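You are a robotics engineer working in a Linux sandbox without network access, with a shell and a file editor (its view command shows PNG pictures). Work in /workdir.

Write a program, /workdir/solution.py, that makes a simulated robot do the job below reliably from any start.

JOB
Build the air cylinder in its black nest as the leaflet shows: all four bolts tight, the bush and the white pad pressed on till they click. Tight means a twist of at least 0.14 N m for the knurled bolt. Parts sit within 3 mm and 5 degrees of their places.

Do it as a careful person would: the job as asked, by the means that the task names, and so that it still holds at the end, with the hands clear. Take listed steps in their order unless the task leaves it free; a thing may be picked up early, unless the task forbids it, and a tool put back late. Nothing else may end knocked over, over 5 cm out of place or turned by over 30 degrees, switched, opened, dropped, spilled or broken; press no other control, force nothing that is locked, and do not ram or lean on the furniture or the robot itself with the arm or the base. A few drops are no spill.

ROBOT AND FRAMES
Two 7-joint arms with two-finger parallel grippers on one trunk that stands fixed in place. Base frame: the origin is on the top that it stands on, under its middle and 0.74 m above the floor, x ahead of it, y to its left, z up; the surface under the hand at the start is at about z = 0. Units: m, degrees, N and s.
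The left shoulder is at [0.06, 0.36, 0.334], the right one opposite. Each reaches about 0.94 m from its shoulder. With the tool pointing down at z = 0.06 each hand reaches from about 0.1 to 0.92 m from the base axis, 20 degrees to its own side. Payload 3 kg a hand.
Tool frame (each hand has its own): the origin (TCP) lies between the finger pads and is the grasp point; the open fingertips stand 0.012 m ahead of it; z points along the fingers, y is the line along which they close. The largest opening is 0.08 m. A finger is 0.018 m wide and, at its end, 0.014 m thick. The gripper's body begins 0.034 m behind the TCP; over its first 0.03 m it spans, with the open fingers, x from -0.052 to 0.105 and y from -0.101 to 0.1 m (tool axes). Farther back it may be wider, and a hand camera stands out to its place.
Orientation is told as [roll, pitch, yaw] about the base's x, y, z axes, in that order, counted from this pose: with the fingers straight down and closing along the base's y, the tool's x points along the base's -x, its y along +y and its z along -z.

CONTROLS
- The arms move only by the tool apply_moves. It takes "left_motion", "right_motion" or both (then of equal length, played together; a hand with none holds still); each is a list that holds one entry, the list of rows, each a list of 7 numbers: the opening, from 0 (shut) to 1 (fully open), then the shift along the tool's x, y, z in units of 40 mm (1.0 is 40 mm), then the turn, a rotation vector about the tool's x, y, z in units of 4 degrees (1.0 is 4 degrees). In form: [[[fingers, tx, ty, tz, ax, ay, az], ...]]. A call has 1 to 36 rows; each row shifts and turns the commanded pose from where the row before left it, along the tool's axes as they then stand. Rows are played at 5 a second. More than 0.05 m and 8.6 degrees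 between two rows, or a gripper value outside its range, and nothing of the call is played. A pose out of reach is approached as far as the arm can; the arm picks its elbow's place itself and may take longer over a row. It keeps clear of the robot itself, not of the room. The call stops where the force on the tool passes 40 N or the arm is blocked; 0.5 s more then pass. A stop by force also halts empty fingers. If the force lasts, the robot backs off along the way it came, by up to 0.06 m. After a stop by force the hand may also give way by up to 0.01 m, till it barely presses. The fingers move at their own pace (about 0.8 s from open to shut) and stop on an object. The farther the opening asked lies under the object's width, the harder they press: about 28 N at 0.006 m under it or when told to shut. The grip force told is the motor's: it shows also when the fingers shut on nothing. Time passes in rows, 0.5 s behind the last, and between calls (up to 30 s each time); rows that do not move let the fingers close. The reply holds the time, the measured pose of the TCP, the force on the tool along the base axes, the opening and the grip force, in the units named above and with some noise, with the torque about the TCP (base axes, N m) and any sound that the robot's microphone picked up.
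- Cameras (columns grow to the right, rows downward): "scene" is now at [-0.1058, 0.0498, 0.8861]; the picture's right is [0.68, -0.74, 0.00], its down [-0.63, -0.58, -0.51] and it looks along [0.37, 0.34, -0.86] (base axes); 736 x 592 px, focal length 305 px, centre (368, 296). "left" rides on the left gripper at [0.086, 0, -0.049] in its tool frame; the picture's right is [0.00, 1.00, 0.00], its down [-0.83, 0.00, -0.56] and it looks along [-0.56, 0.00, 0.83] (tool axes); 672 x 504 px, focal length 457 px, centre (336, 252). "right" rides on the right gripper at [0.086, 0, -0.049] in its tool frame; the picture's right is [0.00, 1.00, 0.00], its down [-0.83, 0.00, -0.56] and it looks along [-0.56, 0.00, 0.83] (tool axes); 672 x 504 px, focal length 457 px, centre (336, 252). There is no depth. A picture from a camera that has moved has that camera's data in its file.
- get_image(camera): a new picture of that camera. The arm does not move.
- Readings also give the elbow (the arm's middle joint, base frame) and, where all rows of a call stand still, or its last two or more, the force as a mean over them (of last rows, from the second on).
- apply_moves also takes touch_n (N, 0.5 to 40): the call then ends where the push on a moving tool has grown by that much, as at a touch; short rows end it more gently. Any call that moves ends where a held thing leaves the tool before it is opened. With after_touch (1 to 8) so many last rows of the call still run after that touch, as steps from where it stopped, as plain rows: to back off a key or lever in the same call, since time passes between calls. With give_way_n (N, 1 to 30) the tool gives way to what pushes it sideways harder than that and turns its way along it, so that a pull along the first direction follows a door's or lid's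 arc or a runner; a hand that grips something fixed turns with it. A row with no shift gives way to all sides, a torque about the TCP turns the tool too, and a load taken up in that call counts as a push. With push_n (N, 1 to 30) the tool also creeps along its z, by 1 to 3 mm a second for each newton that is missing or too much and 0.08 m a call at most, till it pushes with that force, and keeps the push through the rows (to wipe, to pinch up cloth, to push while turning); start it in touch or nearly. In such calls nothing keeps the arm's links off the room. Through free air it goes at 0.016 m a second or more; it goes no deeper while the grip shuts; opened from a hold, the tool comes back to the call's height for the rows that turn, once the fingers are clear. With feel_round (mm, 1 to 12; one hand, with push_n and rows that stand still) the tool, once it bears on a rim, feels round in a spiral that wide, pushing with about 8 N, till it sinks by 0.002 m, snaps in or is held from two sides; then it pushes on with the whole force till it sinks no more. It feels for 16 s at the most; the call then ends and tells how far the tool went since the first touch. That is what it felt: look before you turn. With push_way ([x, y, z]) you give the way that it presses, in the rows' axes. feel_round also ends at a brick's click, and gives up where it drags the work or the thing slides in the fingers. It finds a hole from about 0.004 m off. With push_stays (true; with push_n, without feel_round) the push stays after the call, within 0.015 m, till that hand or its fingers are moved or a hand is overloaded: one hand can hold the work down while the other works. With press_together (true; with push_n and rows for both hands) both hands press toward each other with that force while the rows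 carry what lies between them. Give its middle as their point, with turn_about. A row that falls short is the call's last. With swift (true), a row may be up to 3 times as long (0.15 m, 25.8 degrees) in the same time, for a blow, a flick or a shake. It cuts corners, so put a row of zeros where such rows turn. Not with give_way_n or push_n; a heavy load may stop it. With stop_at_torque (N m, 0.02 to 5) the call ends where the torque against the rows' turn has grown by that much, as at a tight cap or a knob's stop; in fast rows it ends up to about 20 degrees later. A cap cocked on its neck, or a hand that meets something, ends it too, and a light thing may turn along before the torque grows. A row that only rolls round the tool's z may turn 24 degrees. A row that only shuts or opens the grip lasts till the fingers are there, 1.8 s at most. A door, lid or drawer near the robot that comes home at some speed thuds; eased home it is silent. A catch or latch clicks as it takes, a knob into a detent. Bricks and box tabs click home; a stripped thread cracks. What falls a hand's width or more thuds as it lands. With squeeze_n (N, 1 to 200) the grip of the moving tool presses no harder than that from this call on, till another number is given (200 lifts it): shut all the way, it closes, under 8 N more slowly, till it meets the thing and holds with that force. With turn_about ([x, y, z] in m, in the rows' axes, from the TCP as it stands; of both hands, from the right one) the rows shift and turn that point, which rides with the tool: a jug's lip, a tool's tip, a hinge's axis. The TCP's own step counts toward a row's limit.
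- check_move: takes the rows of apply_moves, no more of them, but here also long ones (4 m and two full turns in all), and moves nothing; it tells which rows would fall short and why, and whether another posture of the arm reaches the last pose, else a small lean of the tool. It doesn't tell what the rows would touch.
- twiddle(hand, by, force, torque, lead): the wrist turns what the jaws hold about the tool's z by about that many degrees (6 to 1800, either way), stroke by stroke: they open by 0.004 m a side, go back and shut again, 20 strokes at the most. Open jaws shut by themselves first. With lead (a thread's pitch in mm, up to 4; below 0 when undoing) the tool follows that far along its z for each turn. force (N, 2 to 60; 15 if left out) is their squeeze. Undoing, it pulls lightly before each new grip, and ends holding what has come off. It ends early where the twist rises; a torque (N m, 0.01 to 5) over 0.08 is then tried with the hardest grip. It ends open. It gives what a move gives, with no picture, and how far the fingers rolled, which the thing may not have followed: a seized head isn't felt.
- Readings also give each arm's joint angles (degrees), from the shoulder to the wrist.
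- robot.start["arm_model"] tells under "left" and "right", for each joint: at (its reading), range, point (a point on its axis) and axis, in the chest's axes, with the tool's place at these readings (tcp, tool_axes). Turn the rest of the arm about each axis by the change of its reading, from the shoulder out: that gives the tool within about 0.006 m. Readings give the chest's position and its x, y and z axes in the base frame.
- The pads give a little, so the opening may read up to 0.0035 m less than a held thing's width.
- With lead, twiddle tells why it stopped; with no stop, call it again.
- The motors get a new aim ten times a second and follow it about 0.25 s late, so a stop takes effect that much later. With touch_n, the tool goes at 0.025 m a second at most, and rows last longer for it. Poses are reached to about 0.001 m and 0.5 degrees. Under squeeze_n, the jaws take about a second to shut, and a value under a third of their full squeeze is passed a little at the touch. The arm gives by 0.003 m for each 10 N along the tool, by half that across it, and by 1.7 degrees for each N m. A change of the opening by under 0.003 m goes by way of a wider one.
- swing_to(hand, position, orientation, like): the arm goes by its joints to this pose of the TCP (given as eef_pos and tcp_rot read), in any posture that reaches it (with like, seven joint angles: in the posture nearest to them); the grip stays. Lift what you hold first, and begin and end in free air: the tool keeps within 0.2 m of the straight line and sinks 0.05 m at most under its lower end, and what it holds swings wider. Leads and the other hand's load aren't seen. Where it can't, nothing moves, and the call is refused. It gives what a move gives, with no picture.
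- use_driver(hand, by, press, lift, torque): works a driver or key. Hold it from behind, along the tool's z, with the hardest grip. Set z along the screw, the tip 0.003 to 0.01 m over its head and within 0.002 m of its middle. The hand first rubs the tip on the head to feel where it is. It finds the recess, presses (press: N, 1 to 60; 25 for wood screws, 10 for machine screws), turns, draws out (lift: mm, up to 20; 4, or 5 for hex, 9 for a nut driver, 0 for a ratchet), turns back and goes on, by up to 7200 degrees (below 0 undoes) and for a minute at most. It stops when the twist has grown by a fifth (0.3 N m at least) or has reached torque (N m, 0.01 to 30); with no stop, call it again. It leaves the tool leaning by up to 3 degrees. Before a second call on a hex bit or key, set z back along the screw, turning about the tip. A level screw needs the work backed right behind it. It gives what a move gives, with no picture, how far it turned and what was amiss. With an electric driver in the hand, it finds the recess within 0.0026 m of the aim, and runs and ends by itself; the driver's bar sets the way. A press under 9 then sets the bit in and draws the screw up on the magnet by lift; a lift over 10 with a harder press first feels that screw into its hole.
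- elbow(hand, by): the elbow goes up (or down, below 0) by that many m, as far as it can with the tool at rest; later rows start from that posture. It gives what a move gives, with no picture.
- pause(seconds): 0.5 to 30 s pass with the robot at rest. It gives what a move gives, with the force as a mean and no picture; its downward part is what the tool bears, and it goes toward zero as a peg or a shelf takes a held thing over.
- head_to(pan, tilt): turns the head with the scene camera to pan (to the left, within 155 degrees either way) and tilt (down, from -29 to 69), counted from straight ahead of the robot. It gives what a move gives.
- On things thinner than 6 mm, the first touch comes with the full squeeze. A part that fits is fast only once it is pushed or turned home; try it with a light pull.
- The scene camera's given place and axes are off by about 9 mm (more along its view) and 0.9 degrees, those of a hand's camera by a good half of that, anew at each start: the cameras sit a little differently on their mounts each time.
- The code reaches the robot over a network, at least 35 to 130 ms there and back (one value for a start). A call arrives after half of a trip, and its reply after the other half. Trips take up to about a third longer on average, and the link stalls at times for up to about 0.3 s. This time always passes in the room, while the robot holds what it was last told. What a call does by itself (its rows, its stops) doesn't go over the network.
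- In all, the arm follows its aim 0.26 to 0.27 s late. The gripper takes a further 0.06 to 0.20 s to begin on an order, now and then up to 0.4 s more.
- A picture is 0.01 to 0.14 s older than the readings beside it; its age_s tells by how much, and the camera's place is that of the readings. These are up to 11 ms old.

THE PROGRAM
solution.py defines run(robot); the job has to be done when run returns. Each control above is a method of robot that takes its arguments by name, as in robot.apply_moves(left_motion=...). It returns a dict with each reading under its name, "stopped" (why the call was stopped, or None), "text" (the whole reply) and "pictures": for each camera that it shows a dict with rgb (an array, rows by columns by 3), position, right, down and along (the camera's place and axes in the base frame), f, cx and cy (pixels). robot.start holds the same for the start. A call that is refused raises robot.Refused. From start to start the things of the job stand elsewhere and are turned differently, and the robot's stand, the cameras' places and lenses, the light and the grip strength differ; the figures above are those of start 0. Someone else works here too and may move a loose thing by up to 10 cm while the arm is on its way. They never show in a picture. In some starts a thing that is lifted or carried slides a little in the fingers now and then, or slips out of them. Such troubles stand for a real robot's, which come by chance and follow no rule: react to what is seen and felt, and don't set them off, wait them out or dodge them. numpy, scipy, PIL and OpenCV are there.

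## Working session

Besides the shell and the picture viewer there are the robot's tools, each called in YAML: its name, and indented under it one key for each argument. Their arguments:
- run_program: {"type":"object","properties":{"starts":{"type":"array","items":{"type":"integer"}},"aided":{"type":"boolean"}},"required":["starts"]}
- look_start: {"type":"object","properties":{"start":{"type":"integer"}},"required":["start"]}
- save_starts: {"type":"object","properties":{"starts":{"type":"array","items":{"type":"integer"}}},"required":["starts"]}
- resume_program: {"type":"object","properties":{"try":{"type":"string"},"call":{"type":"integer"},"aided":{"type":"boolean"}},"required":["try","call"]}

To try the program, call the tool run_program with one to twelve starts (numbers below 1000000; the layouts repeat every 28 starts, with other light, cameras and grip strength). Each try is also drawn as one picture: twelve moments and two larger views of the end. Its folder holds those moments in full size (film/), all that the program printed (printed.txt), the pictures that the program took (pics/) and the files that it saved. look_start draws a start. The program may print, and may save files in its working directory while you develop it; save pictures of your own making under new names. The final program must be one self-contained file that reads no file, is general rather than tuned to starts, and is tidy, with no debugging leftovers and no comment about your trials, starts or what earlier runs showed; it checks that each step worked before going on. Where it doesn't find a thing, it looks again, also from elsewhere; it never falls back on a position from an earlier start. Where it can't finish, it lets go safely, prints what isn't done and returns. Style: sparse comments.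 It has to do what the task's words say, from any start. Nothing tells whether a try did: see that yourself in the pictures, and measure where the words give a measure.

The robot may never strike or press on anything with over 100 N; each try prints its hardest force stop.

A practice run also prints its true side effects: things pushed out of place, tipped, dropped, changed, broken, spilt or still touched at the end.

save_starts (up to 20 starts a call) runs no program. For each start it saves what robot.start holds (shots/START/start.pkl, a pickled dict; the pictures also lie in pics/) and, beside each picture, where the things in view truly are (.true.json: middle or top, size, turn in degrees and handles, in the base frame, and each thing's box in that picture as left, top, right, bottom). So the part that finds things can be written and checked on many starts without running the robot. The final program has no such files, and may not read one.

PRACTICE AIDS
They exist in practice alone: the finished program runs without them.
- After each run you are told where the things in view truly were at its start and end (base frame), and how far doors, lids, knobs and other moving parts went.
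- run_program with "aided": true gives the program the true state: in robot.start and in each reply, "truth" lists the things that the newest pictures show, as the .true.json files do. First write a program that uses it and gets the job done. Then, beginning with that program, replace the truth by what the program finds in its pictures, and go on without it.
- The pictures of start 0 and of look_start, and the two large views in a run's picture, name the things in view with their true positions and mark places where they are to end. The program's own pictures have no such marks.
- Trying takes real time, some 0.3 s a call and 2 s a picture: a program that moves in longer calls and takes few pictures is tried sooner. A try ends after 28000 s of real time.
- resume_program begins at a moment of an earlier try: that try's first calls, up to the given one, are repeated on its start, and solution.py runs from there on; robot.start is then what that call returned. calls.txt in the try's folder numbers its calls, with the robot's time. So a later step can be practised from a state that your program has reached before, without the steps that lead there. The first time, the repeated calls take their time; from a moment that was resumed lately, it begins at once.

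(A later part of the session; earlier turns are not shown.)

```bash
cd /workdir && cat src/30_shapes.py src/40_view.py
```

```text
# ---------------------------------------------------------------- the things' shapes

@dataclass
class Solid:
    """A rectangle grown by a radius that changes with the height; a cylinder if the rectangle is a point."""
    radii: np.ndarray
    heights: np.ndarray
    at: np.ndarray
    half: np.ndarray

    def holds(self, points, skin):
        off = np.abs(points[..., :2] - self.at) - self.half
        aside = norm(np.maximum(off, 0)) + np.minimum(off.max(-1), 0)
        z = points[..., 2]
        return ((aside < np.interp(z, self.heights, self.radii) + skin)
                & (z > self.heights[0] - skin) & (z < self.heights[-1] + skin))

    def rims(self):
        """Points of the level edges, each followed by the edge's direction."""
        found = []
        for r, z in zip(self.radii, self.heights):
            if not self.half.any():
                for a in np.linspace(0, 2 * np.pi, 4 * int(4 + r / MM / 2), endpoint=False):
                    found.append(vec(self.at + r * vec(np.cos(a), np.sin(a)), z, -np.sin(a), np.cos(a), 0))
                continue
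            for out, side in itertools.product(np.eye(2), (1, -1)):
                along = out[::-1]
                for s in np.linspace(-0.9, 0.9, int(self.half @ along / MM / 2) + 2):
                    offset = side * out * (self.half + r) + s * along * self.half
                    found.append(vec(self.at + offset, z, along, 0))
        return found

    def flanks(self, eye):
        """The same for the upright outlines of a round solid as seen from a point."""
        found = []
        to_eye = eye[:2] - self.at
        for k in np.nonzero((np.diff(self.heights) > 3 * MM) & (np.diff(self.radii) == 0))[0]:
            r, low, high = self.radii[k], *self.heights[k:k + 2]
            if self.half.any() or norm(to_eye) < 1.5 * r:
                continue
            for a in np.arctan2(to_eye[1], to_eye[0]) + vec(1, -1) * np.arccos(r / norm(to_eye)):
                for z in np.linspace(low, high, int(np.sqrt((high - low) / MM) * 2) + 3)[1:-1]:
                    found.append((self.at[0] + r * np.cos(a), self.at[1] + r * np.sin(a), z, 0, 0, 1))
        return found


def solid(*profile, at=(0, 0), half=(0, 0)):
    """From (radius, height) pairs, going up, in mm."""
    return Solid(*np.transpose(profile) * MM, vec(at) * MM, vec(half) * MM)


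class Shape:
    def __init__(self, bodies, hollows=(), rims=None):
        self.bodies, self.hollows = bodies, hollows
        self.height = max(s.heights[-1] for s in bodies)
        self.radius = max(norm(np.abs(s.at) + s.half) + s.radii.max() for s in bodies)
        self.rims = np.array(rims or [row for s in (*bodies, *hollows) for row in s.rims()])

    def holds(self, points):
        inside = np.any([s.holds(points, -0.15 * MM) for s in self.bodies], 0)
        for s in self.hollows:
            inside[inside] = ~s.holds(points[inside], 0.15 * MM)
        return inside


CORNERS = np.array([[1, 1], [-1, -1], [1, -1], [-1, 1]])
BOLT_HOLES = 21.5 * CORNERS

SHAPES = {
    "nest": Shape([solid((0, 0), (0, 8), half=(48, 58)),
                   *[solid((0, 8), (0, 18), at=at, half=half) for at, half in (
                       ((34, 0), (4, 29)), ((0, 34), (29, 4)), ((0, -34), (29, 4)),
                       ((-32.5, 20), (2.5, 9)), ((-32.5, -20), (2.5, 9)))]]),
    "rear head": Shape([solid((2, 0), (2, 24), half=(27, 27)), solid((0, 7), (0, 17), at=(-36.5, 0), half=(7.5, 5))],
                       [solid((13.5, 14), (13.5, 18), (19.5, 18), (19.5, 22.5), (21, 24)),
                        *[solid((3, 4), (3, 21.5), (5.5, 24), at=at) for at in BOLT_HOLES]]),
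    "cushion ring": Shape([solid((13, 0), (13, 10))], [solid((4.8, 0), (4.8, 10))]),
    "barrel": Shape([solid((19, 0), (19, 70))], [solid((16.25, 0), (16.25, 70))]),
    "piston": Shape([solid((15.5, 0), (15.5, 14), (5, 14), (5, 110), (3.5, 112))]),
    "magnet ring": Shape([solid((14, 0), (14, 9))], [solid((5.5, 0), (5.5, 9))]),
    "spring": Shape([solid((10.7, 0), (10.7, 40))]),
    "front head": Shape([solid((2, 0), (2, 22), half=(27, 27))],
                        [solid((8, 0), (8, 20.8), (9.25, 22)),
                         *[solid((3.3, 0), (3.3, 21), (4.4, 22), at=at) for at in BOLT_HOLES]]),
    "bush": Shape([solid((8, 0), (8, 12), (12, 12), (12, 21))], [solid((5.3, 0), (5.3, 21))]),
    "bolt": Shape([solid((3, 0), (3, 102), (6, 102), (6, 108), (9, 108), (9, 122))]),
    "wiper ring": Shape([solid((10, 0), (10, 9))], [solid((6, 0), (6, 9))]),
    "pad": Shape([solid((11, 0), (11, 21))]),
    "bolt block": Shape([solid((0, 0), (0, 55), half=(85, 18))]),
    "leaflet": Shape([solid((0, 0), (0, 4), at=(4, 0), half=(4, LEAFLET_WIDTH / MM / 2))]),
    "pads": Shape([solid((0, 0), (0, 1))], rims=[
        *[vec(MM * vec(9, side * 49.4, z), 0, 0, 1) for side in (1, -1) for z in np.linspace(2, 8, 8)],
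        *[vec(MM * vec(9, side * y, 9.75), 0, 1, 0) for side in (1, -1) for y in np.linspace(44, 52, 8)]]),
}


@dataclass(eq=False)
class Thing:
    """A shape at a place: the middle of its foot, and its axes."""
    kind: str
    at: np.ndarray
    axes: np.ndarray

    @property
    def shape(self):
        return SHAPES[self.kind]

    @property
    def axis(self):
        return self.axes[:, 2]

    @property
    def middle(self):
        return self.at + self.axis * self.shape.height / 2

    @property
    def top(self):
        return self.at + self.axis * self.shape.height

    @property
    def yaw(self):
        return np.degrees(np.arctan2(self.axes[1, 0], self.axes[0, 0]))

    @property
    def size(self):
        return np.hypot(self.shape.radius, self.shape.height / 2)

    def local(self, points):
        return (points - self.at) @ self.axes

    def moved(self, twist):
        """Shifted, and turned about its middle by a rotation vector."""
        turn = turned(twist[3:])
        return Thing(self.kind, self.middle + twist[:3] + turn @ (self.at - self.middle), turn @ self.axes)

    def blocks(self):
        if self.axis[2] < 0.99:
            heading, half = np.degrees(np.arctan2(self.axis[1], self.axis[0])), norm((self.middle - self.at)[:2])
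            top = max(self.at[2], self.top[2]) + self.shape.radius * norm(self.axis[:2])
            return [block(self.middle, top, (half, 0), self.shape.radius, heading)]
        return [block(self.at + self.axes @ vec(s.at, z), self.at[2] + z, s.half, r, self.yaw)
                for s in self.shape.bodies for k, (r, z) in enumerate(zip(s.radii, s.heights))
                if (s.radii[k + 1:] < r).all()]

    def balls(self):
        """Balls that cover it."""
        body = self.shape.bodies[0]
        if body.half.any():
            points, radii = self.shape.rims[::3, :3], 5 * MM
        else:
            heights = np.linspace(0, self.shape.height, int(self.shape.height / 0.012) + 2)
            rings = np.interp(heights, body.heights, body.radii)[:, None, None] * rz(np.arange(0, 360, 45))[:, 0]
            points, radii = (rings + heights[:, None, None] * UP).reshape(-1, 3), 2 * MM
        return np.c_[self.at + points @ self.axes.T, np.full(len(points), radii)]

    def carried(self, at, axes):
        """From a tool's frame into the base frame."""
        return Thing(self.kind, at + axes @ self.at, axes @ self.axes)

    def in_tool(self, at, axes):
        return Thing(self.kind, (self.at - at) @ axes, axes.T @ self.axes)

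    def edges(self, eye):
        rows = np.vstack([self.shape.rims, *[row for s in self.shape.bodies for row in s.flanks(self.local(eye))]])
        return self.at + rows[:, :3] @ self.axes.T, rows[:, 3:] @ self.axes.T

    def hides(self, points, eye):
        ray, to_middle = unit(eye - points), self.middle - points
        nearest = (to_middle * ray).sum(-1)
        chord = np.sqrt(np.maximum(self.size ** 2 - (to_middle ** 2).sum(-1) + nearest ** 2, 0))
        first, last = np.maximum(nearest - chord, 0), nearest + chord
        hit = last > first
        if not hit.any():
            return hit
        along = first[hit, None] + (last - first)[hit, None] * np.linspace(0.02, 1, 48) ** 1.6
        hit[hit] = self.shape.holds(self.local(points[hit, None] + along[..., None] * ray[hit, None])).any(-1)
        return hit


def standing(kind, xy, yaw=0.0, z=0.0):
    return Thing(kind, vec(xy[:2], z), rz(yaw))


# ---------------------------------------------------------------- pictures

LENS_DOUBT = vec(4 * MM, 4 * MM, 7 * MM, 0.4, 0.4, 0.4)
FINGER = MM * np.array([[x, y, z] for x in (-11, 11) for y, z in ((-2, 13), (15, 13), (-2, -22), (29, -22))])
WOOD_TINT = vec(0.25, -0.44, 4.5)
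COLOURS = {
    "wood": ((-0.1, 0.11), (-0.24, 0.17), (-1.3, 0.8)),
    "blue": ((-3, -0.55), (0.6, 3), (-3, 3)),
    "yellow": ((-0.15, 0.12), (-3, -0.55), (-1, 3)),
    "green": ((-3, -0.3), (-3, -0.04), (-1.6, 3)),
    "copper": ((0.05, 0.45), (-0.8, -0.2), (-1.6, 3)),
    "red": ((0.45, 3), (-0.1, 1), (-3, 3)),
    "light": ((-0.36, -0.13), (0.2, 0.6), (-0.45, 3)),
    "dark": ((-0.36, -0.09), (0.18, 0.65), (-4, -0.3)),
}


def grid(xs, ys, step, z=0.0):
    x, y = np.meshgrid(np.arange(*xs, step), np.arange(*ys, step), indexing="ij")
    return np.stack([x, y, np.full_like(x, z)], -1)


class View:
    """A hand camera's picture. Its lens, shared by all that camera's views, holds the mount's error:
    a shift and a turn in the camera's axes."""

    def __init__(self, picture, lens, opening, balls):
        self.rgb = np.ascontiguousarray(picture["rgb"])
        self.tones = np.sqrt(np.float32(self.rgb) + 10)
        self.given_at = vec(picture["position"])
        self.given_axes = turned(turn_of(np.transpose([picture[k] for k in ("right", "down", "along")])))
        self.f, self.centre = picture["f"], vec(picture["cx"], picture["cy"]) - 0.5
        self.lens, self.opening, self.balls = lens, opening, balls
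        self.tool = self.given_axes @ CAMERA_AXES.T
        self.tcp = self.given_at - self.tool @ CAMERA_AT

    @property
    def eye(self):
        return self.given_at + self.given_axes @ self.lens[:3]

    @property
    def axes(self):
        return self.given_axes @ turned(self.lens[3:])

    def project(self, points):
        seen = (points - self.eye) @ self.axes
        return seen[..., :2] / np.maximum(seen[..., 2:], MM) * self.f + self.centre

    def rays(self, pixels):
        axes = self.axes
        return unit((pixels - self.centre) / self.f @ axes[:, :2].T + axes[:, 2])

    def sample(self, image, pixels, smooth=cv2.INTER_LINEAR):
        rows = np.float32(pixels).reshape(len(pixels), -1, 2)
        return cv2.remap(image, rows, None, smooth).reshape(pixels.shape[:-1] + image.shape[2:])

    def open_pixels(self, fingers=False):
        """Where the robot is not in the picture's way."""
        mask = np.zeros(self.rgb.shape[:2], np.uint8)
        mask[2:-2, 2:-2] = 1
        for side in () if fingers else (1, -1):
            corners = self.tcp + (FINGER + vec(0, self.opening / 2, 0)) * vec(1, side, 1) @ self.tool.T
            cv2.fillConvexPoly(mask, cv2.convexHull(np.int32(self.project(corners).round())), 0)
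        eye, axes = self.eye, self.axes
        around = np.linspace(0, 2 * np.pi, 16)[:, None]
        for ball in self.balls[(self.balls[:, :3] - eye) @ axes[:, 2] > self.balls[:, 3]]:
            u = unit(np.cross(ball[:3] - eye, axes[:, 0]))
            v = unit(np.cross(ball[:3] - eye, u))
            outline = self.project(ball[:3] + ball[3] * (u * np.cos(around) + v * np.sin(around)))
            cv2.fillConvexPoly(mask, np.int32(np.clip(outline, -3e4, 3e4)), 0)
        return mask

    def shows(self, points):
        return self.sample(self.open_pixels(), self.project(points), cv2.INTER_NEAREST) > 0

    @cached_property
    def tints(self):
        """Logarithms of red over green, blue over green and green, counted from the table's wood."""
        spots = grid((0.1, 0.42), (-0.55, 0.55), 0.005).reshape(-1, 3)
        logs = np.log(cv2.GaussianBlur(np.float32(self.rgb), (0, 0), 0.7) + 8)
        tints = logs[..., [0, 2, 1]] - logs[..., 1:2] * np.float32([1, 1, 0])
        seen = self.sample(tints, self.project(spots))[self.shows(spots)]
        seen = np.vstack([seen, tints[::40, ::40].reshape(-1, 3)])
        return tints - np.float32(np.median([WOOD_TINT, *seen[norm((seen - WOOD_TINT)[:, :2]) < 0.2]], 0))

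    def colour(self, name):
        """How well each pixel has that colour, from 0 to 1."""
        low, high = np.float32(COLOURS[name]).T
        inside = np.minimum(self.tints - low, high - self.tints) / np.float32([0.05, 0.1, 0.3])
        return np.clip(np.minimum(np.minimum(inside[..., 0], inside[..., 1]), inside[..., 2]) + 0.5, 0, 1)

    @cached_property
    def coils(self):
        """The spring as a filled outline."""
        green = self.colour("green")
        count, labels = cv2.connectedComponents(cv2.dilate(np.uint8(green > 0.5), np.ones((5, 5))))
        filled = np.zeros(self.rgb.shape, np.float32)
        for k in range(1, count):
            cv2.fillConvexPoly(filled, cv2.convexHull(np.argwhere((labels == k) & (green > 0.5))[:, ::-1]), (3, 3, 3))
        return cv2.GaussianBlur(filled, (0, 0), 1)

    @cached_property
    def features(self):
        grey = np.uint8(255 * (cv2.cvtColor(self.rgb, cv2.COLOR_RGB2GRAY) / 255) ** 0.7)
        mask = cv2.erode(self.open_pixels(), np.ones((15, 15)))
        points, looks = cv2.SIFT_create(1200, enable_precise_upscale=True).detectAndCompute(grey, mask)
        return np.array([point.pt for point in points]), looks


# ---------------------------------------------------------------- fitting shapes to edges

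PROBE = 0.5


class Edges:
    """The visible edge points of a thing in a view, with the picture's contrast across each of them."""

    def __init__(self, thing, view, others=(), reach=0.0):
        eye = view.eye
        points, directions = thing.edges(eye)
        mask = view.open_pixels(fingers=thing.kind == "pads")
        keep = view.sample(mask, view.project(points), cv2.INTER_NEAREST) > 0
        for other in {thing, *others}:
            keep[keep] = ~other.hides(points[keep], eye)
        self.thing, self.view, self.points = thing, view, points[keep]
        self.pixels = view.project(self.points)
        along = unit(view.project(self.points + 0.1 * MM * directions[keep]) - self.pixels)
        self.across = along[:, ::-1] * (1, -1)
        self.count = int(reach * view.f / norm(thing.middle - eye) / PROBE) + 8
        self.contrast = np.zeros((len(self.points), 2 * self.count + 1))
        if len(self.points):
            steps = np.arange(-self.count, self.count + 1)[:, None] * PROBE
            line = self.pixels[:, None] + steps * self.across[:, None]
            image = view.coils if thing.kind == "spring" else view.tones
            colour = np.mean([view.sample(image, line + k * along[:, None]) for k in (-1.2, 0, 1.2)], 0)
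            slope = norm(ndimage.gaussian_filter1d(colour, 0.6 / PROBE, axis=1, order=1)) / PROBE
            shown = ndimage.minimum_filter1d(view.sample(mask, line, cv2.INTER_NEAREST), 5, axis=1)
            self.contrast = shown * slope / (slope + 1.0)

    def slopes(self, twists):
        """How far each point goes across its edge, in pixels, under each twist of the thing."""
        arms = self.points - self.thing.middle
        shifts = twists[:, None, :3] + np.cross(np.radians(twists[:, None, 3:]), arms)
        return ((self.view.project(self.points + 0.01 * shifts) - self.pixels) * self.across).sum(-1).T / 0.01

    def support(self, offsets):
        """Summed contrast for each column of offsets."""
        index = np.clip(np.round(offsets / PROBE).astype(int) + self.count, 0, 2 * self.count)
        return np.take_along_axis(self.contrast, index, 1).sum(0)

    def nearest(self, offsets, width):
        """The offset of the edge that the picture shows near each given one, and its weight."""
        left, here, right = self.contrast[:, :-2], self.contrast[:, 1:-1], self.contrast[:, 2:]
        bend = np.minimum(left - 2 * here + right, -1e-9)
        places = (np.arange(1 - self.count, self.count) + (left - right) / bend / 2) * PROBE
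        weight = (here > left) * (here >= right) * here ** 2 / (1 + ((places - offsets[:, None]) / width) ** 2) ** 2
        best = np.arange(len(weight)), weight.argmax(1)
        return places[best], weight[best]


def twists(shifts=(), turns=()):
    return np.array([vec(shift, 0, 0, 0) for shift in shifts] + [vec(0, 0, 0, turn) for turn in turns])


def level(shift, turn=0.0):
    """The ways in which a standing thing may be off."""
    return twists(shift * np.eye(3)[:2], [turn * UP] * bool(turn))


def fit(thing, views, doubts, others=(), searched=3):
    """The thing where its edges match the pictures best, and their mean contrast there.

    Doubts are twists that span how far it may be off; the first few are searched through."""
    spans = norm(doubts[:, :3]) + np.radians(norm(doubts[:, 3:])) * thing.size
    seen = [Edges(thing, view, others, norm(spans)) for view in views]
    seen = [edges for edges in seen if len(edges.points) > 8]
    if not seen:
        return thing, 0.0
    slopes = [edges.slopes(doubts) for edges in seen]
    pixels = np.percentile(np.abs(np.vstack(slopes)), 90, axis=0)[:searched]
    counts = np.ceil(pixels / max(0.7, (np.prod(2 * pixels + 1) / 15000) ** (1 / len(pixels)))).astype(int)
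    axes = [np.linspace(-1, 1, 2 * n + 1) for n in counts] + [[0.0]] * (len(doubts) - len(counts))
    trials = np.reshape(np.meshgrid(*axes), (len(doubts), -1))
    x = trials[:, np.argmax(sum(edges.support(J @ trials) for edges, J in zip(seen, slopes)))]
    for _ in range(2):
        guess = thing.moved(x @ doubts)
        seen = [Edges(guess, edges.view, others, 0) for edges in seen]
        slopes = [edges.slopes(doubts) for edges in seen]
        J, step = np.vstack(slopes), np.zeros(len(x))
        for width in (2.0, 1.5, 1.2, 1.0, 1.0):
            found, weight = np.hstack([edges.nearest(part @ step, width) for edges, part in zip(seen, slopes)])
            step = np.linalg.solve(J.T * weight @ J + np.eye(len(x)), J.T * weight @ found - x)
        x = x + step
    return thing.moved(x @ doubts), float(np.sqrt(weight).sum() / max(len(weight), 1))


# ---------------------------------------------------------------- calibrating the hand cameras

PAD_DOUBT = MM * np.array([[5], [6], [1.5]])


def pads_in(view):
    """The open pads' tips and their borders on the fingers."""
    return Thing("pads", view.tcp, view.tool)


def matched_pixels(a, b):
    if min(len(a.features[0]), len(b.features[0])) < 2:
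        return np.zeros((2, 0, 2))
    pairs = [(m.queryIdx, m.trainIdx) for m, second in cv2.BFMatcher().knnMatch(a.features[1], b.features[1], k=2)
             if m.distance < 0.75 * second.distance]
    i, j = np.reshape(pairs, (-1, 2)).astype(int).T
    return np.array([a.features[0][i], b.features[0][j]])


def ray_misses(a, b, pixels):
    base, first, second = unit(b.eye - a.eye), a.rays(pixels[0]), b.rays(pixels[1])
    across = np.cross(base, first), np.cross(base, second)
    return (across[0] * second).sum(1) / np.hypot(norm(across[0]), norm(across[1])) * a.f


def adjust(lenses, pairs, scales, marks=()):
    """One round of robust least squares on the lenses."""
    found = [edges.nearest(np.zeros(len(edges.points)), 2.0)[0] for edges in marks]

    def errors(x):
        for lens, values in zip(lenses, x.reshape(-1, 6)):
            lens[:] = values * LENS_DOUBT
        return np.hstack([ray_misses(*pair) for pair in pairs] + [
            ((edges.view.project(edges.points) - edges.pixels) * edges.across).sum(1) - offsets
            for edges, offsets in zip(marks, found)])

    x = (np.array(lenses) / LENS_DOUBT).ravel()
    error, step = errors(x), np.zeros(len(x))
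    J = np.transpose([errors(x + change / 100) - error for change in np.eye(len(x))]) * 100
    for scale in np.repeat(scales, 6):
        weight = 8 * scale ** 2 / (scale ** 2 + (error + J @ step) ** 2) ** 2
        step = -np.linalg.solve(J.T * weight @ J + np.eye(len(x)), J.T * weight @ error + x)
    errors(x + step)


def calibrate(views, lenses):
    """Sets the lenses so that rays to shared features meet and the pads show where they are."""
    pairs = [(a, b, matched_pixels(a, b)) for a, b in itertools.combinations(views, 2) if norm(a.eye - b.eye) > 0.02]
    adjust(lenses, pairs, (12, 6, 3, 1.5))
    for lens in lenses:
        lens[:3] += np.median([
            (view.tcp - fit(pads_in(view), [view], twists(PAD_DOUBT * view.given_axes.T))[0].at) @ view.given_axes
            for view in views if view.lens is lens], 0)
    for _ in range(2):
        adjust(lenses, pairs, (2, 1), [Edges(pads_in(view), view) for view in views])
```

```bash
cd /workdir && cat src/50_find.py src/60_plan.py src/70_arm.py
```

```text
# ---------------------------------------------------------------- finding things

# Each kind's colour, the height in mm at which its outline is sought, and the yaws to try.
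LOOKS = {
    "leaflet": ("light", 3, np.arange(-10, 11)),
    "nest": ("dark", 7, np.arange(-90, 90, 6)),
    "rear head": ("blue", 23, np.arange(0, 90, 6)),
    "front head": ("light", 21, np.arange(0, 90, 6)),
    "bolt": ("dark", 121, [0]),
    "cushion ring": ("yellow", 9, [0]),
    "wiper ring": ("red", 8, [0]),
    "spring": ("green", 30, [0]),
    "bush": ("copper", 20, [0]),
    "magnet ring": ("dark", 8, [0]),
    "pad": ("light", 20, [0]),
    "barrel": ("light", 69, [0]),
    "piston": ("light", 13, [0]),
}
BOLT_FOOT = 6 * MM
CELL = 1.5 * MM


def unhidden(view, leaflets):
    """Pixels that show neither the robot nor a leaflet."""
    mask = view.open_pixels()
    for leaflet in leaflets:
        face = grid((0, 1.01), (-0.51, 0.52), 0.034)[..., [0, 1, 0]].reshape(-1, 3)
        face = leaflet.at + face * (LEAFLET_DEPTH, LEAFLET_WIDTH, LEAFLET_HEIGHT) @ leaflet.axes.T
        face = face[(face - view.eye) @ view.axes[:, 2] > 0.02]
        if len(face):
            cv2.fillConvexPoly(mask, cv2.convexHull(np.int32(view.project(face))), 0)
    return mask


def colour_share(views, name, points, leaflets=()):
    """The share of the views that have the colour at each point."""
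    total, count = np.zeros((2, *points.shape[:-1]), np.float32)
    for view in views:
        pixels = view.project(points)
        shown = view.sample(unhidden(view, leaflets), pixels, cv2.INTER_NEAREST)
        total += shown * view.sample(view.colour(name), pixels)
        count += shown
    return total / np.maximum(count, min(len(views), 3) / 2 + 0.5)


def stencil(kind, yaw):
    """Weights that add up a colour inside the kind's outline and take it off around the outline."""
    shape = SHAPES[kind]
    reach = (int(shape.radius / CELL) + 5) * CELL
    points = grid((-reach, reach + CELL / 2), (-reach, reach + CELL / 2), CELL, LOOKS[kind][1] * MM) @ rz(yaw)
    face, outline = shape.holds(points), shape.bodies[0].holds(points, 0)
    around = ndimage.binary_dilation(outline, iterations=4) & ~outline
    return np.float32(face / face.sum() - around / around.sum())


def candidates(kind, views, xs, ys, leaflets=(), others=(), count=3, foot=0.0):
    """Places within a range where a standing thing of that kind seems to be, as (merit, thing), best first."""
    colour, height, yaws = LOOKS[kind]
    points = grid(xs, ys, CELL, foot + height * MM)
    share = colour_share(views, colour, points, leaflets)
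    response, best_yaw = np.zeros((2, *share.shape))
    for yaw in yaws:
        this = cv2.filter2D(share, -1, stencil(kind, yaw))
        best_yaw[this > response] = yaw
        response = np.maximum(response, this)
    for other in others:
        response[other.shape.bodies[0].holds(other.local(points) * (1, 1, 0), 5 * MM)] = 0
    found = []
    while len(found) < count and response.max() > 0.12:
        peak = np.unravel_index(response.argmax(), response.shape)
        turns = {"nest": (0, 180), "rear head": (0, 90, 180, 270)}.get(kind, (0,))
        guesses = [standing(kind, points[peak], best_yaw[peak] + turn, foot) for turn in turns]
        if kind == "rear head":
            port = MM * grid((-41, -31), (-4, 4.1), 1, 15)
            guesses = [max(guesses, key=lambda head: -colour_share(views, "wood", head.at + port @ head.axes.T).mean()
                           - colour_share(views, "blue", head.at + port @ head.axes.T).mean())]
        doubts = level(3 * MM, (yaws[1] - yaws[0]) * 0.7 if len(yaws) > 1 else 0)
        thing, contrast = max((fit(guess, views, doubts, others) for guess in guesses), key=lambda pair: pair[1])
        found.append((response[peak] * contrast ** 2, thing, response[peak], contrast))
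        response[norm((points - thing.at)[..., :2]) < 1.5 * thing.shape.radius] = 0
    return sorted(found, key=lambda pair: -pair[0])


def table_edge(views):
    """How far to the left the table's wood is seen to go."""
    points = grid((0.1, 0.45), (0.4, 1.0), 2 * MM)
    wood = sum(view.sample(view.colour("wood") * view.open_pixels(), view.project(points)) > 0.8 for view in views)
    rows = np.count_nonzero(wood, 0) > 20
    return points[0, np.argmin(np.append(rows, False)) - 1, 1] if rows[0] else 0.0


def clutter_heights(views, room):
    """For each cell of the table, how high things without a model may reach: up to where wood shows behind."""
    points = grid(*np.c_[FIELD_FROM, FIELD_TO][:2], VOXEL)
    woods = [np.uint8(view.colour("wood") > 0.5) * view.open_pixels() for view in views]
    woods = [cv2.erode(cv2.medianBlur(wood, 3), np.ones((5, 5))) for wood in woods]
    free = np.array([sum(view.sample(wood, view.project(points + z * UP), cv2.INTER_NEAREST)
                         for view, wood in zip(views, woods)) for z in np.arange(0, LEAFLET_HEIGHT, VOXEL)]) > 0
    heights = np.argmax(np.concatenate([free[:-2] & free[1:-1] & free[2:], np.ones_like(free[:1])]), 0) * VOXEL
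    unseen = sum(view.sample(unhidden(view, room.leaflets), view.project(points), cv2.INTER_NEAREST)
                 for view in views) < 2
    x, y = points[..., 0], points[..., 1]
    gap = replace(room, blocks=(*room.blocks, *ARM_FEET)).gap(points[..., None, :], 0)
    heights[unseen | (gap < 0.012) | (x < 0.03) | (y > room.left_wall - 0.04)] = 0
    heights[(gap < 0.05) & ~ndimage.binary_opening(heights > 0, np.ones((2, 2)))] = 0
    for leaflet in room.leaflets:
        heights[unseen & (x > leaflet.at[0]) & (y < leaflet.at[1] - LEAFLET_WIDTH - 0.05)] = LEAFLET_HEIGHT
    return heights


def clutter_field(heights):
    """Distances to the clutter. Tall things are given more room, as leads may hang from them."""
    tall = ndimage.grey_dilation(ndimage.grey_opening(heights * (heights > 0.15), size=3), size=7)
    levels = np.arange(FIELD_FROM[2], FIELD_TO[2], VOXEL)
    taken = levels < np.maximum(heights, tall)[..., None]
    return np.float32((ndimage.distance_transform_edt(~taken) - 0.6) * VOXEL)


# ---------------------------------------------------------------- choosing grips and postures

PITCHES = (0, 12, -12, 24, -24, 36, -36, 48, -48)
# How far below its top, in mm, the fingertips take each part, and how wide it is there.
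HOLDS = {"rear head": (12, 58), "cushion ring": (5, 26), "barrel": (22, 38), "piston": (24, 10),
         "magnet ring": (7.5, 28), "spring": (16, 21.5), "front head": (10, 58), "bush": (8, 24),
         "bolt": (15, 18), "wiper ring": (7.5, 20), "pad": (16, 22)}
PORT_HOLD = 5.5
FINGER_PLAY = 0.012


@dataclass
class Grip:
    """A part as it sits in the tool frame."""
    held: Thing
    width: float
    cost: float

    def tool_for(self, thing, spin=0.0):
        axes = thing.axes @ rz(spin) @ self.held.axes.T
        return thing.at - axes @ self.held.at, axes


def spins(kind):
    """Turns about its axis that leave a part the same."""
    return np.arange(0, 360, {"rear head": 360, "front head": 90}.get(kind, 15))


def grips(kind):
    depth, width = HOLDS[kind]
    ways = [(0, depth, 0)]
    if kind == "rear head":
        ways += [(180, depth, 0), (90, PORT_HOLD, 2), (270, PORT_HOLD, 2)]
    found = []
    for (turn, depth, cost), pitch in itertools.product(ways, PITCHES):
        axes, inset = tool_axes(turn, pitch), min(depth * MM / 2, TIP)
        corner = inset * np.cos(np.radians(pitch)) + 7 * MM * abs(np.sin(np.radians(pitch)))
        contact = max(SHAPES[kind].height - depth * MM + inset, corner + 1.5 * MM)
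        if not (cost and pitch):
            held = standing(kind, (0, 0)).in_tool(contact * UP - axes[:, 2] * (TIP - inset), axes)
            found.append(Grip(held, width * MM, cost + bool(pitch) + abs(pitch) / 15))
    return sorted(found, key=lambda grip: grip.cost)


@dataclass
class Stance:
    """A tool pose, reached straight down from a posture that lies higher by the rise."""
    hand: str
    grip: Grip
    at: np.ndarray
    axes: np.ndarray
    rise: float
    posture: np.ndarray
    cost: float


def lowered(hand, q, drop):
    """The postures that an arm goes through as its tool sinks."""
    start, passed = tool_pose(hand, q)[0], [q]
    for depth in np.linspace(0, drop, int(drop / 0.025) + 2)[1:]:
        for _ in range(2):
            J = jacobian(hand, q)
            error = np.pad(start - depth * UP - tool_pose(hand, q)[0], ((0, 0), (0, 3)))
            q = q + np.degrees(J.swapaxes(1, 2) @ np.linalg.solve(J @ J.swapaxes(1, 2) + 1e-5 * np.eye(6),
                                                                  error[..., None]))[..., 0]
        passed.append(q)
    return np.array(passed)


def strain(q):
    """A cost that grows near the joints' limits and away from the plain elbow-up posture."""
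    room = np.minimum(q - np.maximum(Q_MIN, (-180, -180, -180, 34, -180, -180, -360)), Q_MAX - q)
    room = (room * (1, 1, 1, 1.6, 1, 1, 0.7)).min(-1)
    cost = 1.5 * np.clip(1 - room / 20, 0, 1) + np.abs(q[..., 2]) / 90 + np.abs(q[..., 4]) / 150
    return np.where(room > 4, cost, np.inf)


def crowding(gap, enough):
    return np.where(gap >= 0, 1.5 * np.clip(1 - gap / enough, 0, 1), np.inf)


def best_stance(hand, room, grip, poses, rise, limit=np.inf):
    """The cheapest stance at one of the poses, each given with its own cost; None if none is under the limit."""
    balls, best = hand_balls(hand, grip.width + FINGER_PLAY), None
    for at, axes, cost in poses:
        cost = cost + crowding(room.gap(placed(balls, at, axes), balls[:, 3]) - 4 * MM, 0.015)
        q = postures(hand, at + rise * UP, axes, 3.0) if cost < limit else np.zeros((0, 7))
        q = q[cost + strain(q) < limit]
        if not len(q):
            continue
        passed = lowered(hand, q, rise)
        costs = cost + strain(passed).max(0) + np.abs(np.diff(passed, axis=0)).max((0, 2)) / 30
        passed, costs = passed[:, costs < limit], costs[costs < limit]
        if len(costs):
            costs += crowding(room.spare(hand, passed[[0, len(passed) // 2, -1]]).min(0), 0.025)
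            if costs.min() < limit:
                limit = costs.min()
                best = Stance(hand, grip, at, axes, rise, passed[0, costs.argmin()], limit)
    return best


# ---------------------------------------------------------------- driving an arm

class Arm:
    """One arm with its gripper and camera. The readings are shared with the other arm."""

    def __init__(self, robot, hand, readings):
        self.robot, self.hand, self.readings = robot, hand, readings
        self.opening, self.held, self.lens = FULL_OPENING, None, np.zeros(6)
        self.bias = []

    @property
    def q(self):
        return vec(self.readings[self.hand + "_joint angles"])

    @property
    def at(self):
        return vec(self.readings[self.hand + "_eef_pos"])

    @property
    def axes(self):
        return Rotation.from_euler("xyz", self.readings[self.hand + "_tcp_rot"], degrees=True).as_matrix() @ DOWN

    @property
    def width(self):
        return self.readings[self.hand + "_width"]

    @property
    def force(self):
        return vec(self.readings[self.hand + "_force"])

    @property
    def load(self):
        return self.held.carried(self.at, self.axes)

    def balls(self):
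        return np.c_[arm_balls(self.hand, self.q), ARM_R]

    def call(self, control, **arguments):
        reply = getattr(self.robot, control)(**arguments)
        self.readings.update(reply)
        return reply

    def play(self, rows, **options):
        rows = [[float(self.opening / FULL_OPENING), *map(float, row)] for row in rows]
        return self.call("apply_moves", **{self.hand + "_motion": [rows]}, **options)

    def go(self, at, axes=None, speed=0.12, rest=0, **options):
        """Straight to a pose."""
        shift, turn = at - self.at, turn_of(self.axes.T @ (self.axes if axes is None else axes))
        count = min(int(max(norm(shift) / speed * 5, norm(turn) / 6)) + 1, 36 - rest)
        rows = [vec(shift @ self.axes @ turned(turn * k / count) / 0.04, turn / 4) / count for k in range(count)]
        return self.play(rows + [np.zeros(6)] * rest, **options)

    def settle(self, at, axes, within=0.25 * MM, lever=0.02):
        """Trims the pose till a point that far down the tool is within a distance sideways."""
        for _ in range(5):
            off = at - self.at + lever * (axes - self.axes)[:, 2]
            if norm(off * (1, 1, 0.4)) < within and norm(turn_of(self.axes.T @ axes)) < 0.4:
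                break
            if self.go(at, axes, speed=0.05, rest=1)["stopped"]:
                raise Trouble(f"the {self.hand} hand met something")

    def grip(self, opening, **options):
        self.opening = min(opening, FULL_OPENING)
        return self.play([np.zeros(6)] * 2, **options)

    def swing(self, goal, room):
        """By a clear path of short joint moves to a posture."""
        fingers = [[0, side * (self.width / 2 + 9 * MM), z, 14 * MM] for side in (1, -1) for z in (0, -0.02)]
        balls = np.vstack([PALM * vec(SIDE[self.hand], 1), fingers] + ([self.held.balls()[::2]] if self.held else []))

        def spare(q):
            centres = placed(balls, *tool_pose(self.hand, q))
            gap = np.minimum(room.gap(centres, balls[:, 3]), (centres[..., 2] - balls[:, 3]).min(-1))
            return np.minimum(room.spare(self.hand, q), gap - 0.015)

        path = find_path(self.q, goal, spare)
        if path is None:
            raise Trouble(f"the {self.hand} arm finds no clear way")
        for node in path:
            elbow = link_frames(self.hand, between(self.q, node, 3))[0][:, 3]
            count = int(max(norm(np.diff(elbow, axis=0)).sum() / 0.07, np.abs(node - self.q).max() / 70)) + 1
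            for q in np.linspace(self.q, node, count + 1)[1:]:
                at, axes = tool_pose(self.hand, q)
                angles = Rotation.from_matrix(axes @ DOWN).as_euler("xyz", degrees=True)
                reply = self.call("swing_to", hand=self.hand, position=at.tolist(), orientation=angles.tolist(),
                                  like=q.tolist())
                if reply["stopped"]:
                    raise Trouble(f"the {self.hand} arm was stopped on its way")

    def picture(self, others):
        self.call("pause", seconds=0.5)
        picture = self.robot.get_image(camera=self.hand)["pictures"][self.hand]
        self.bias.append(picture["position"] - self.at - self.axes @ CAMERA_AT)
        picture = dict(picture, position=picture["position"] - np.median(self.bias, 0))
        return View(picture, self.lens, self.width, np.vstack([others, self.balls()[:len(BALL_R)]]))
```

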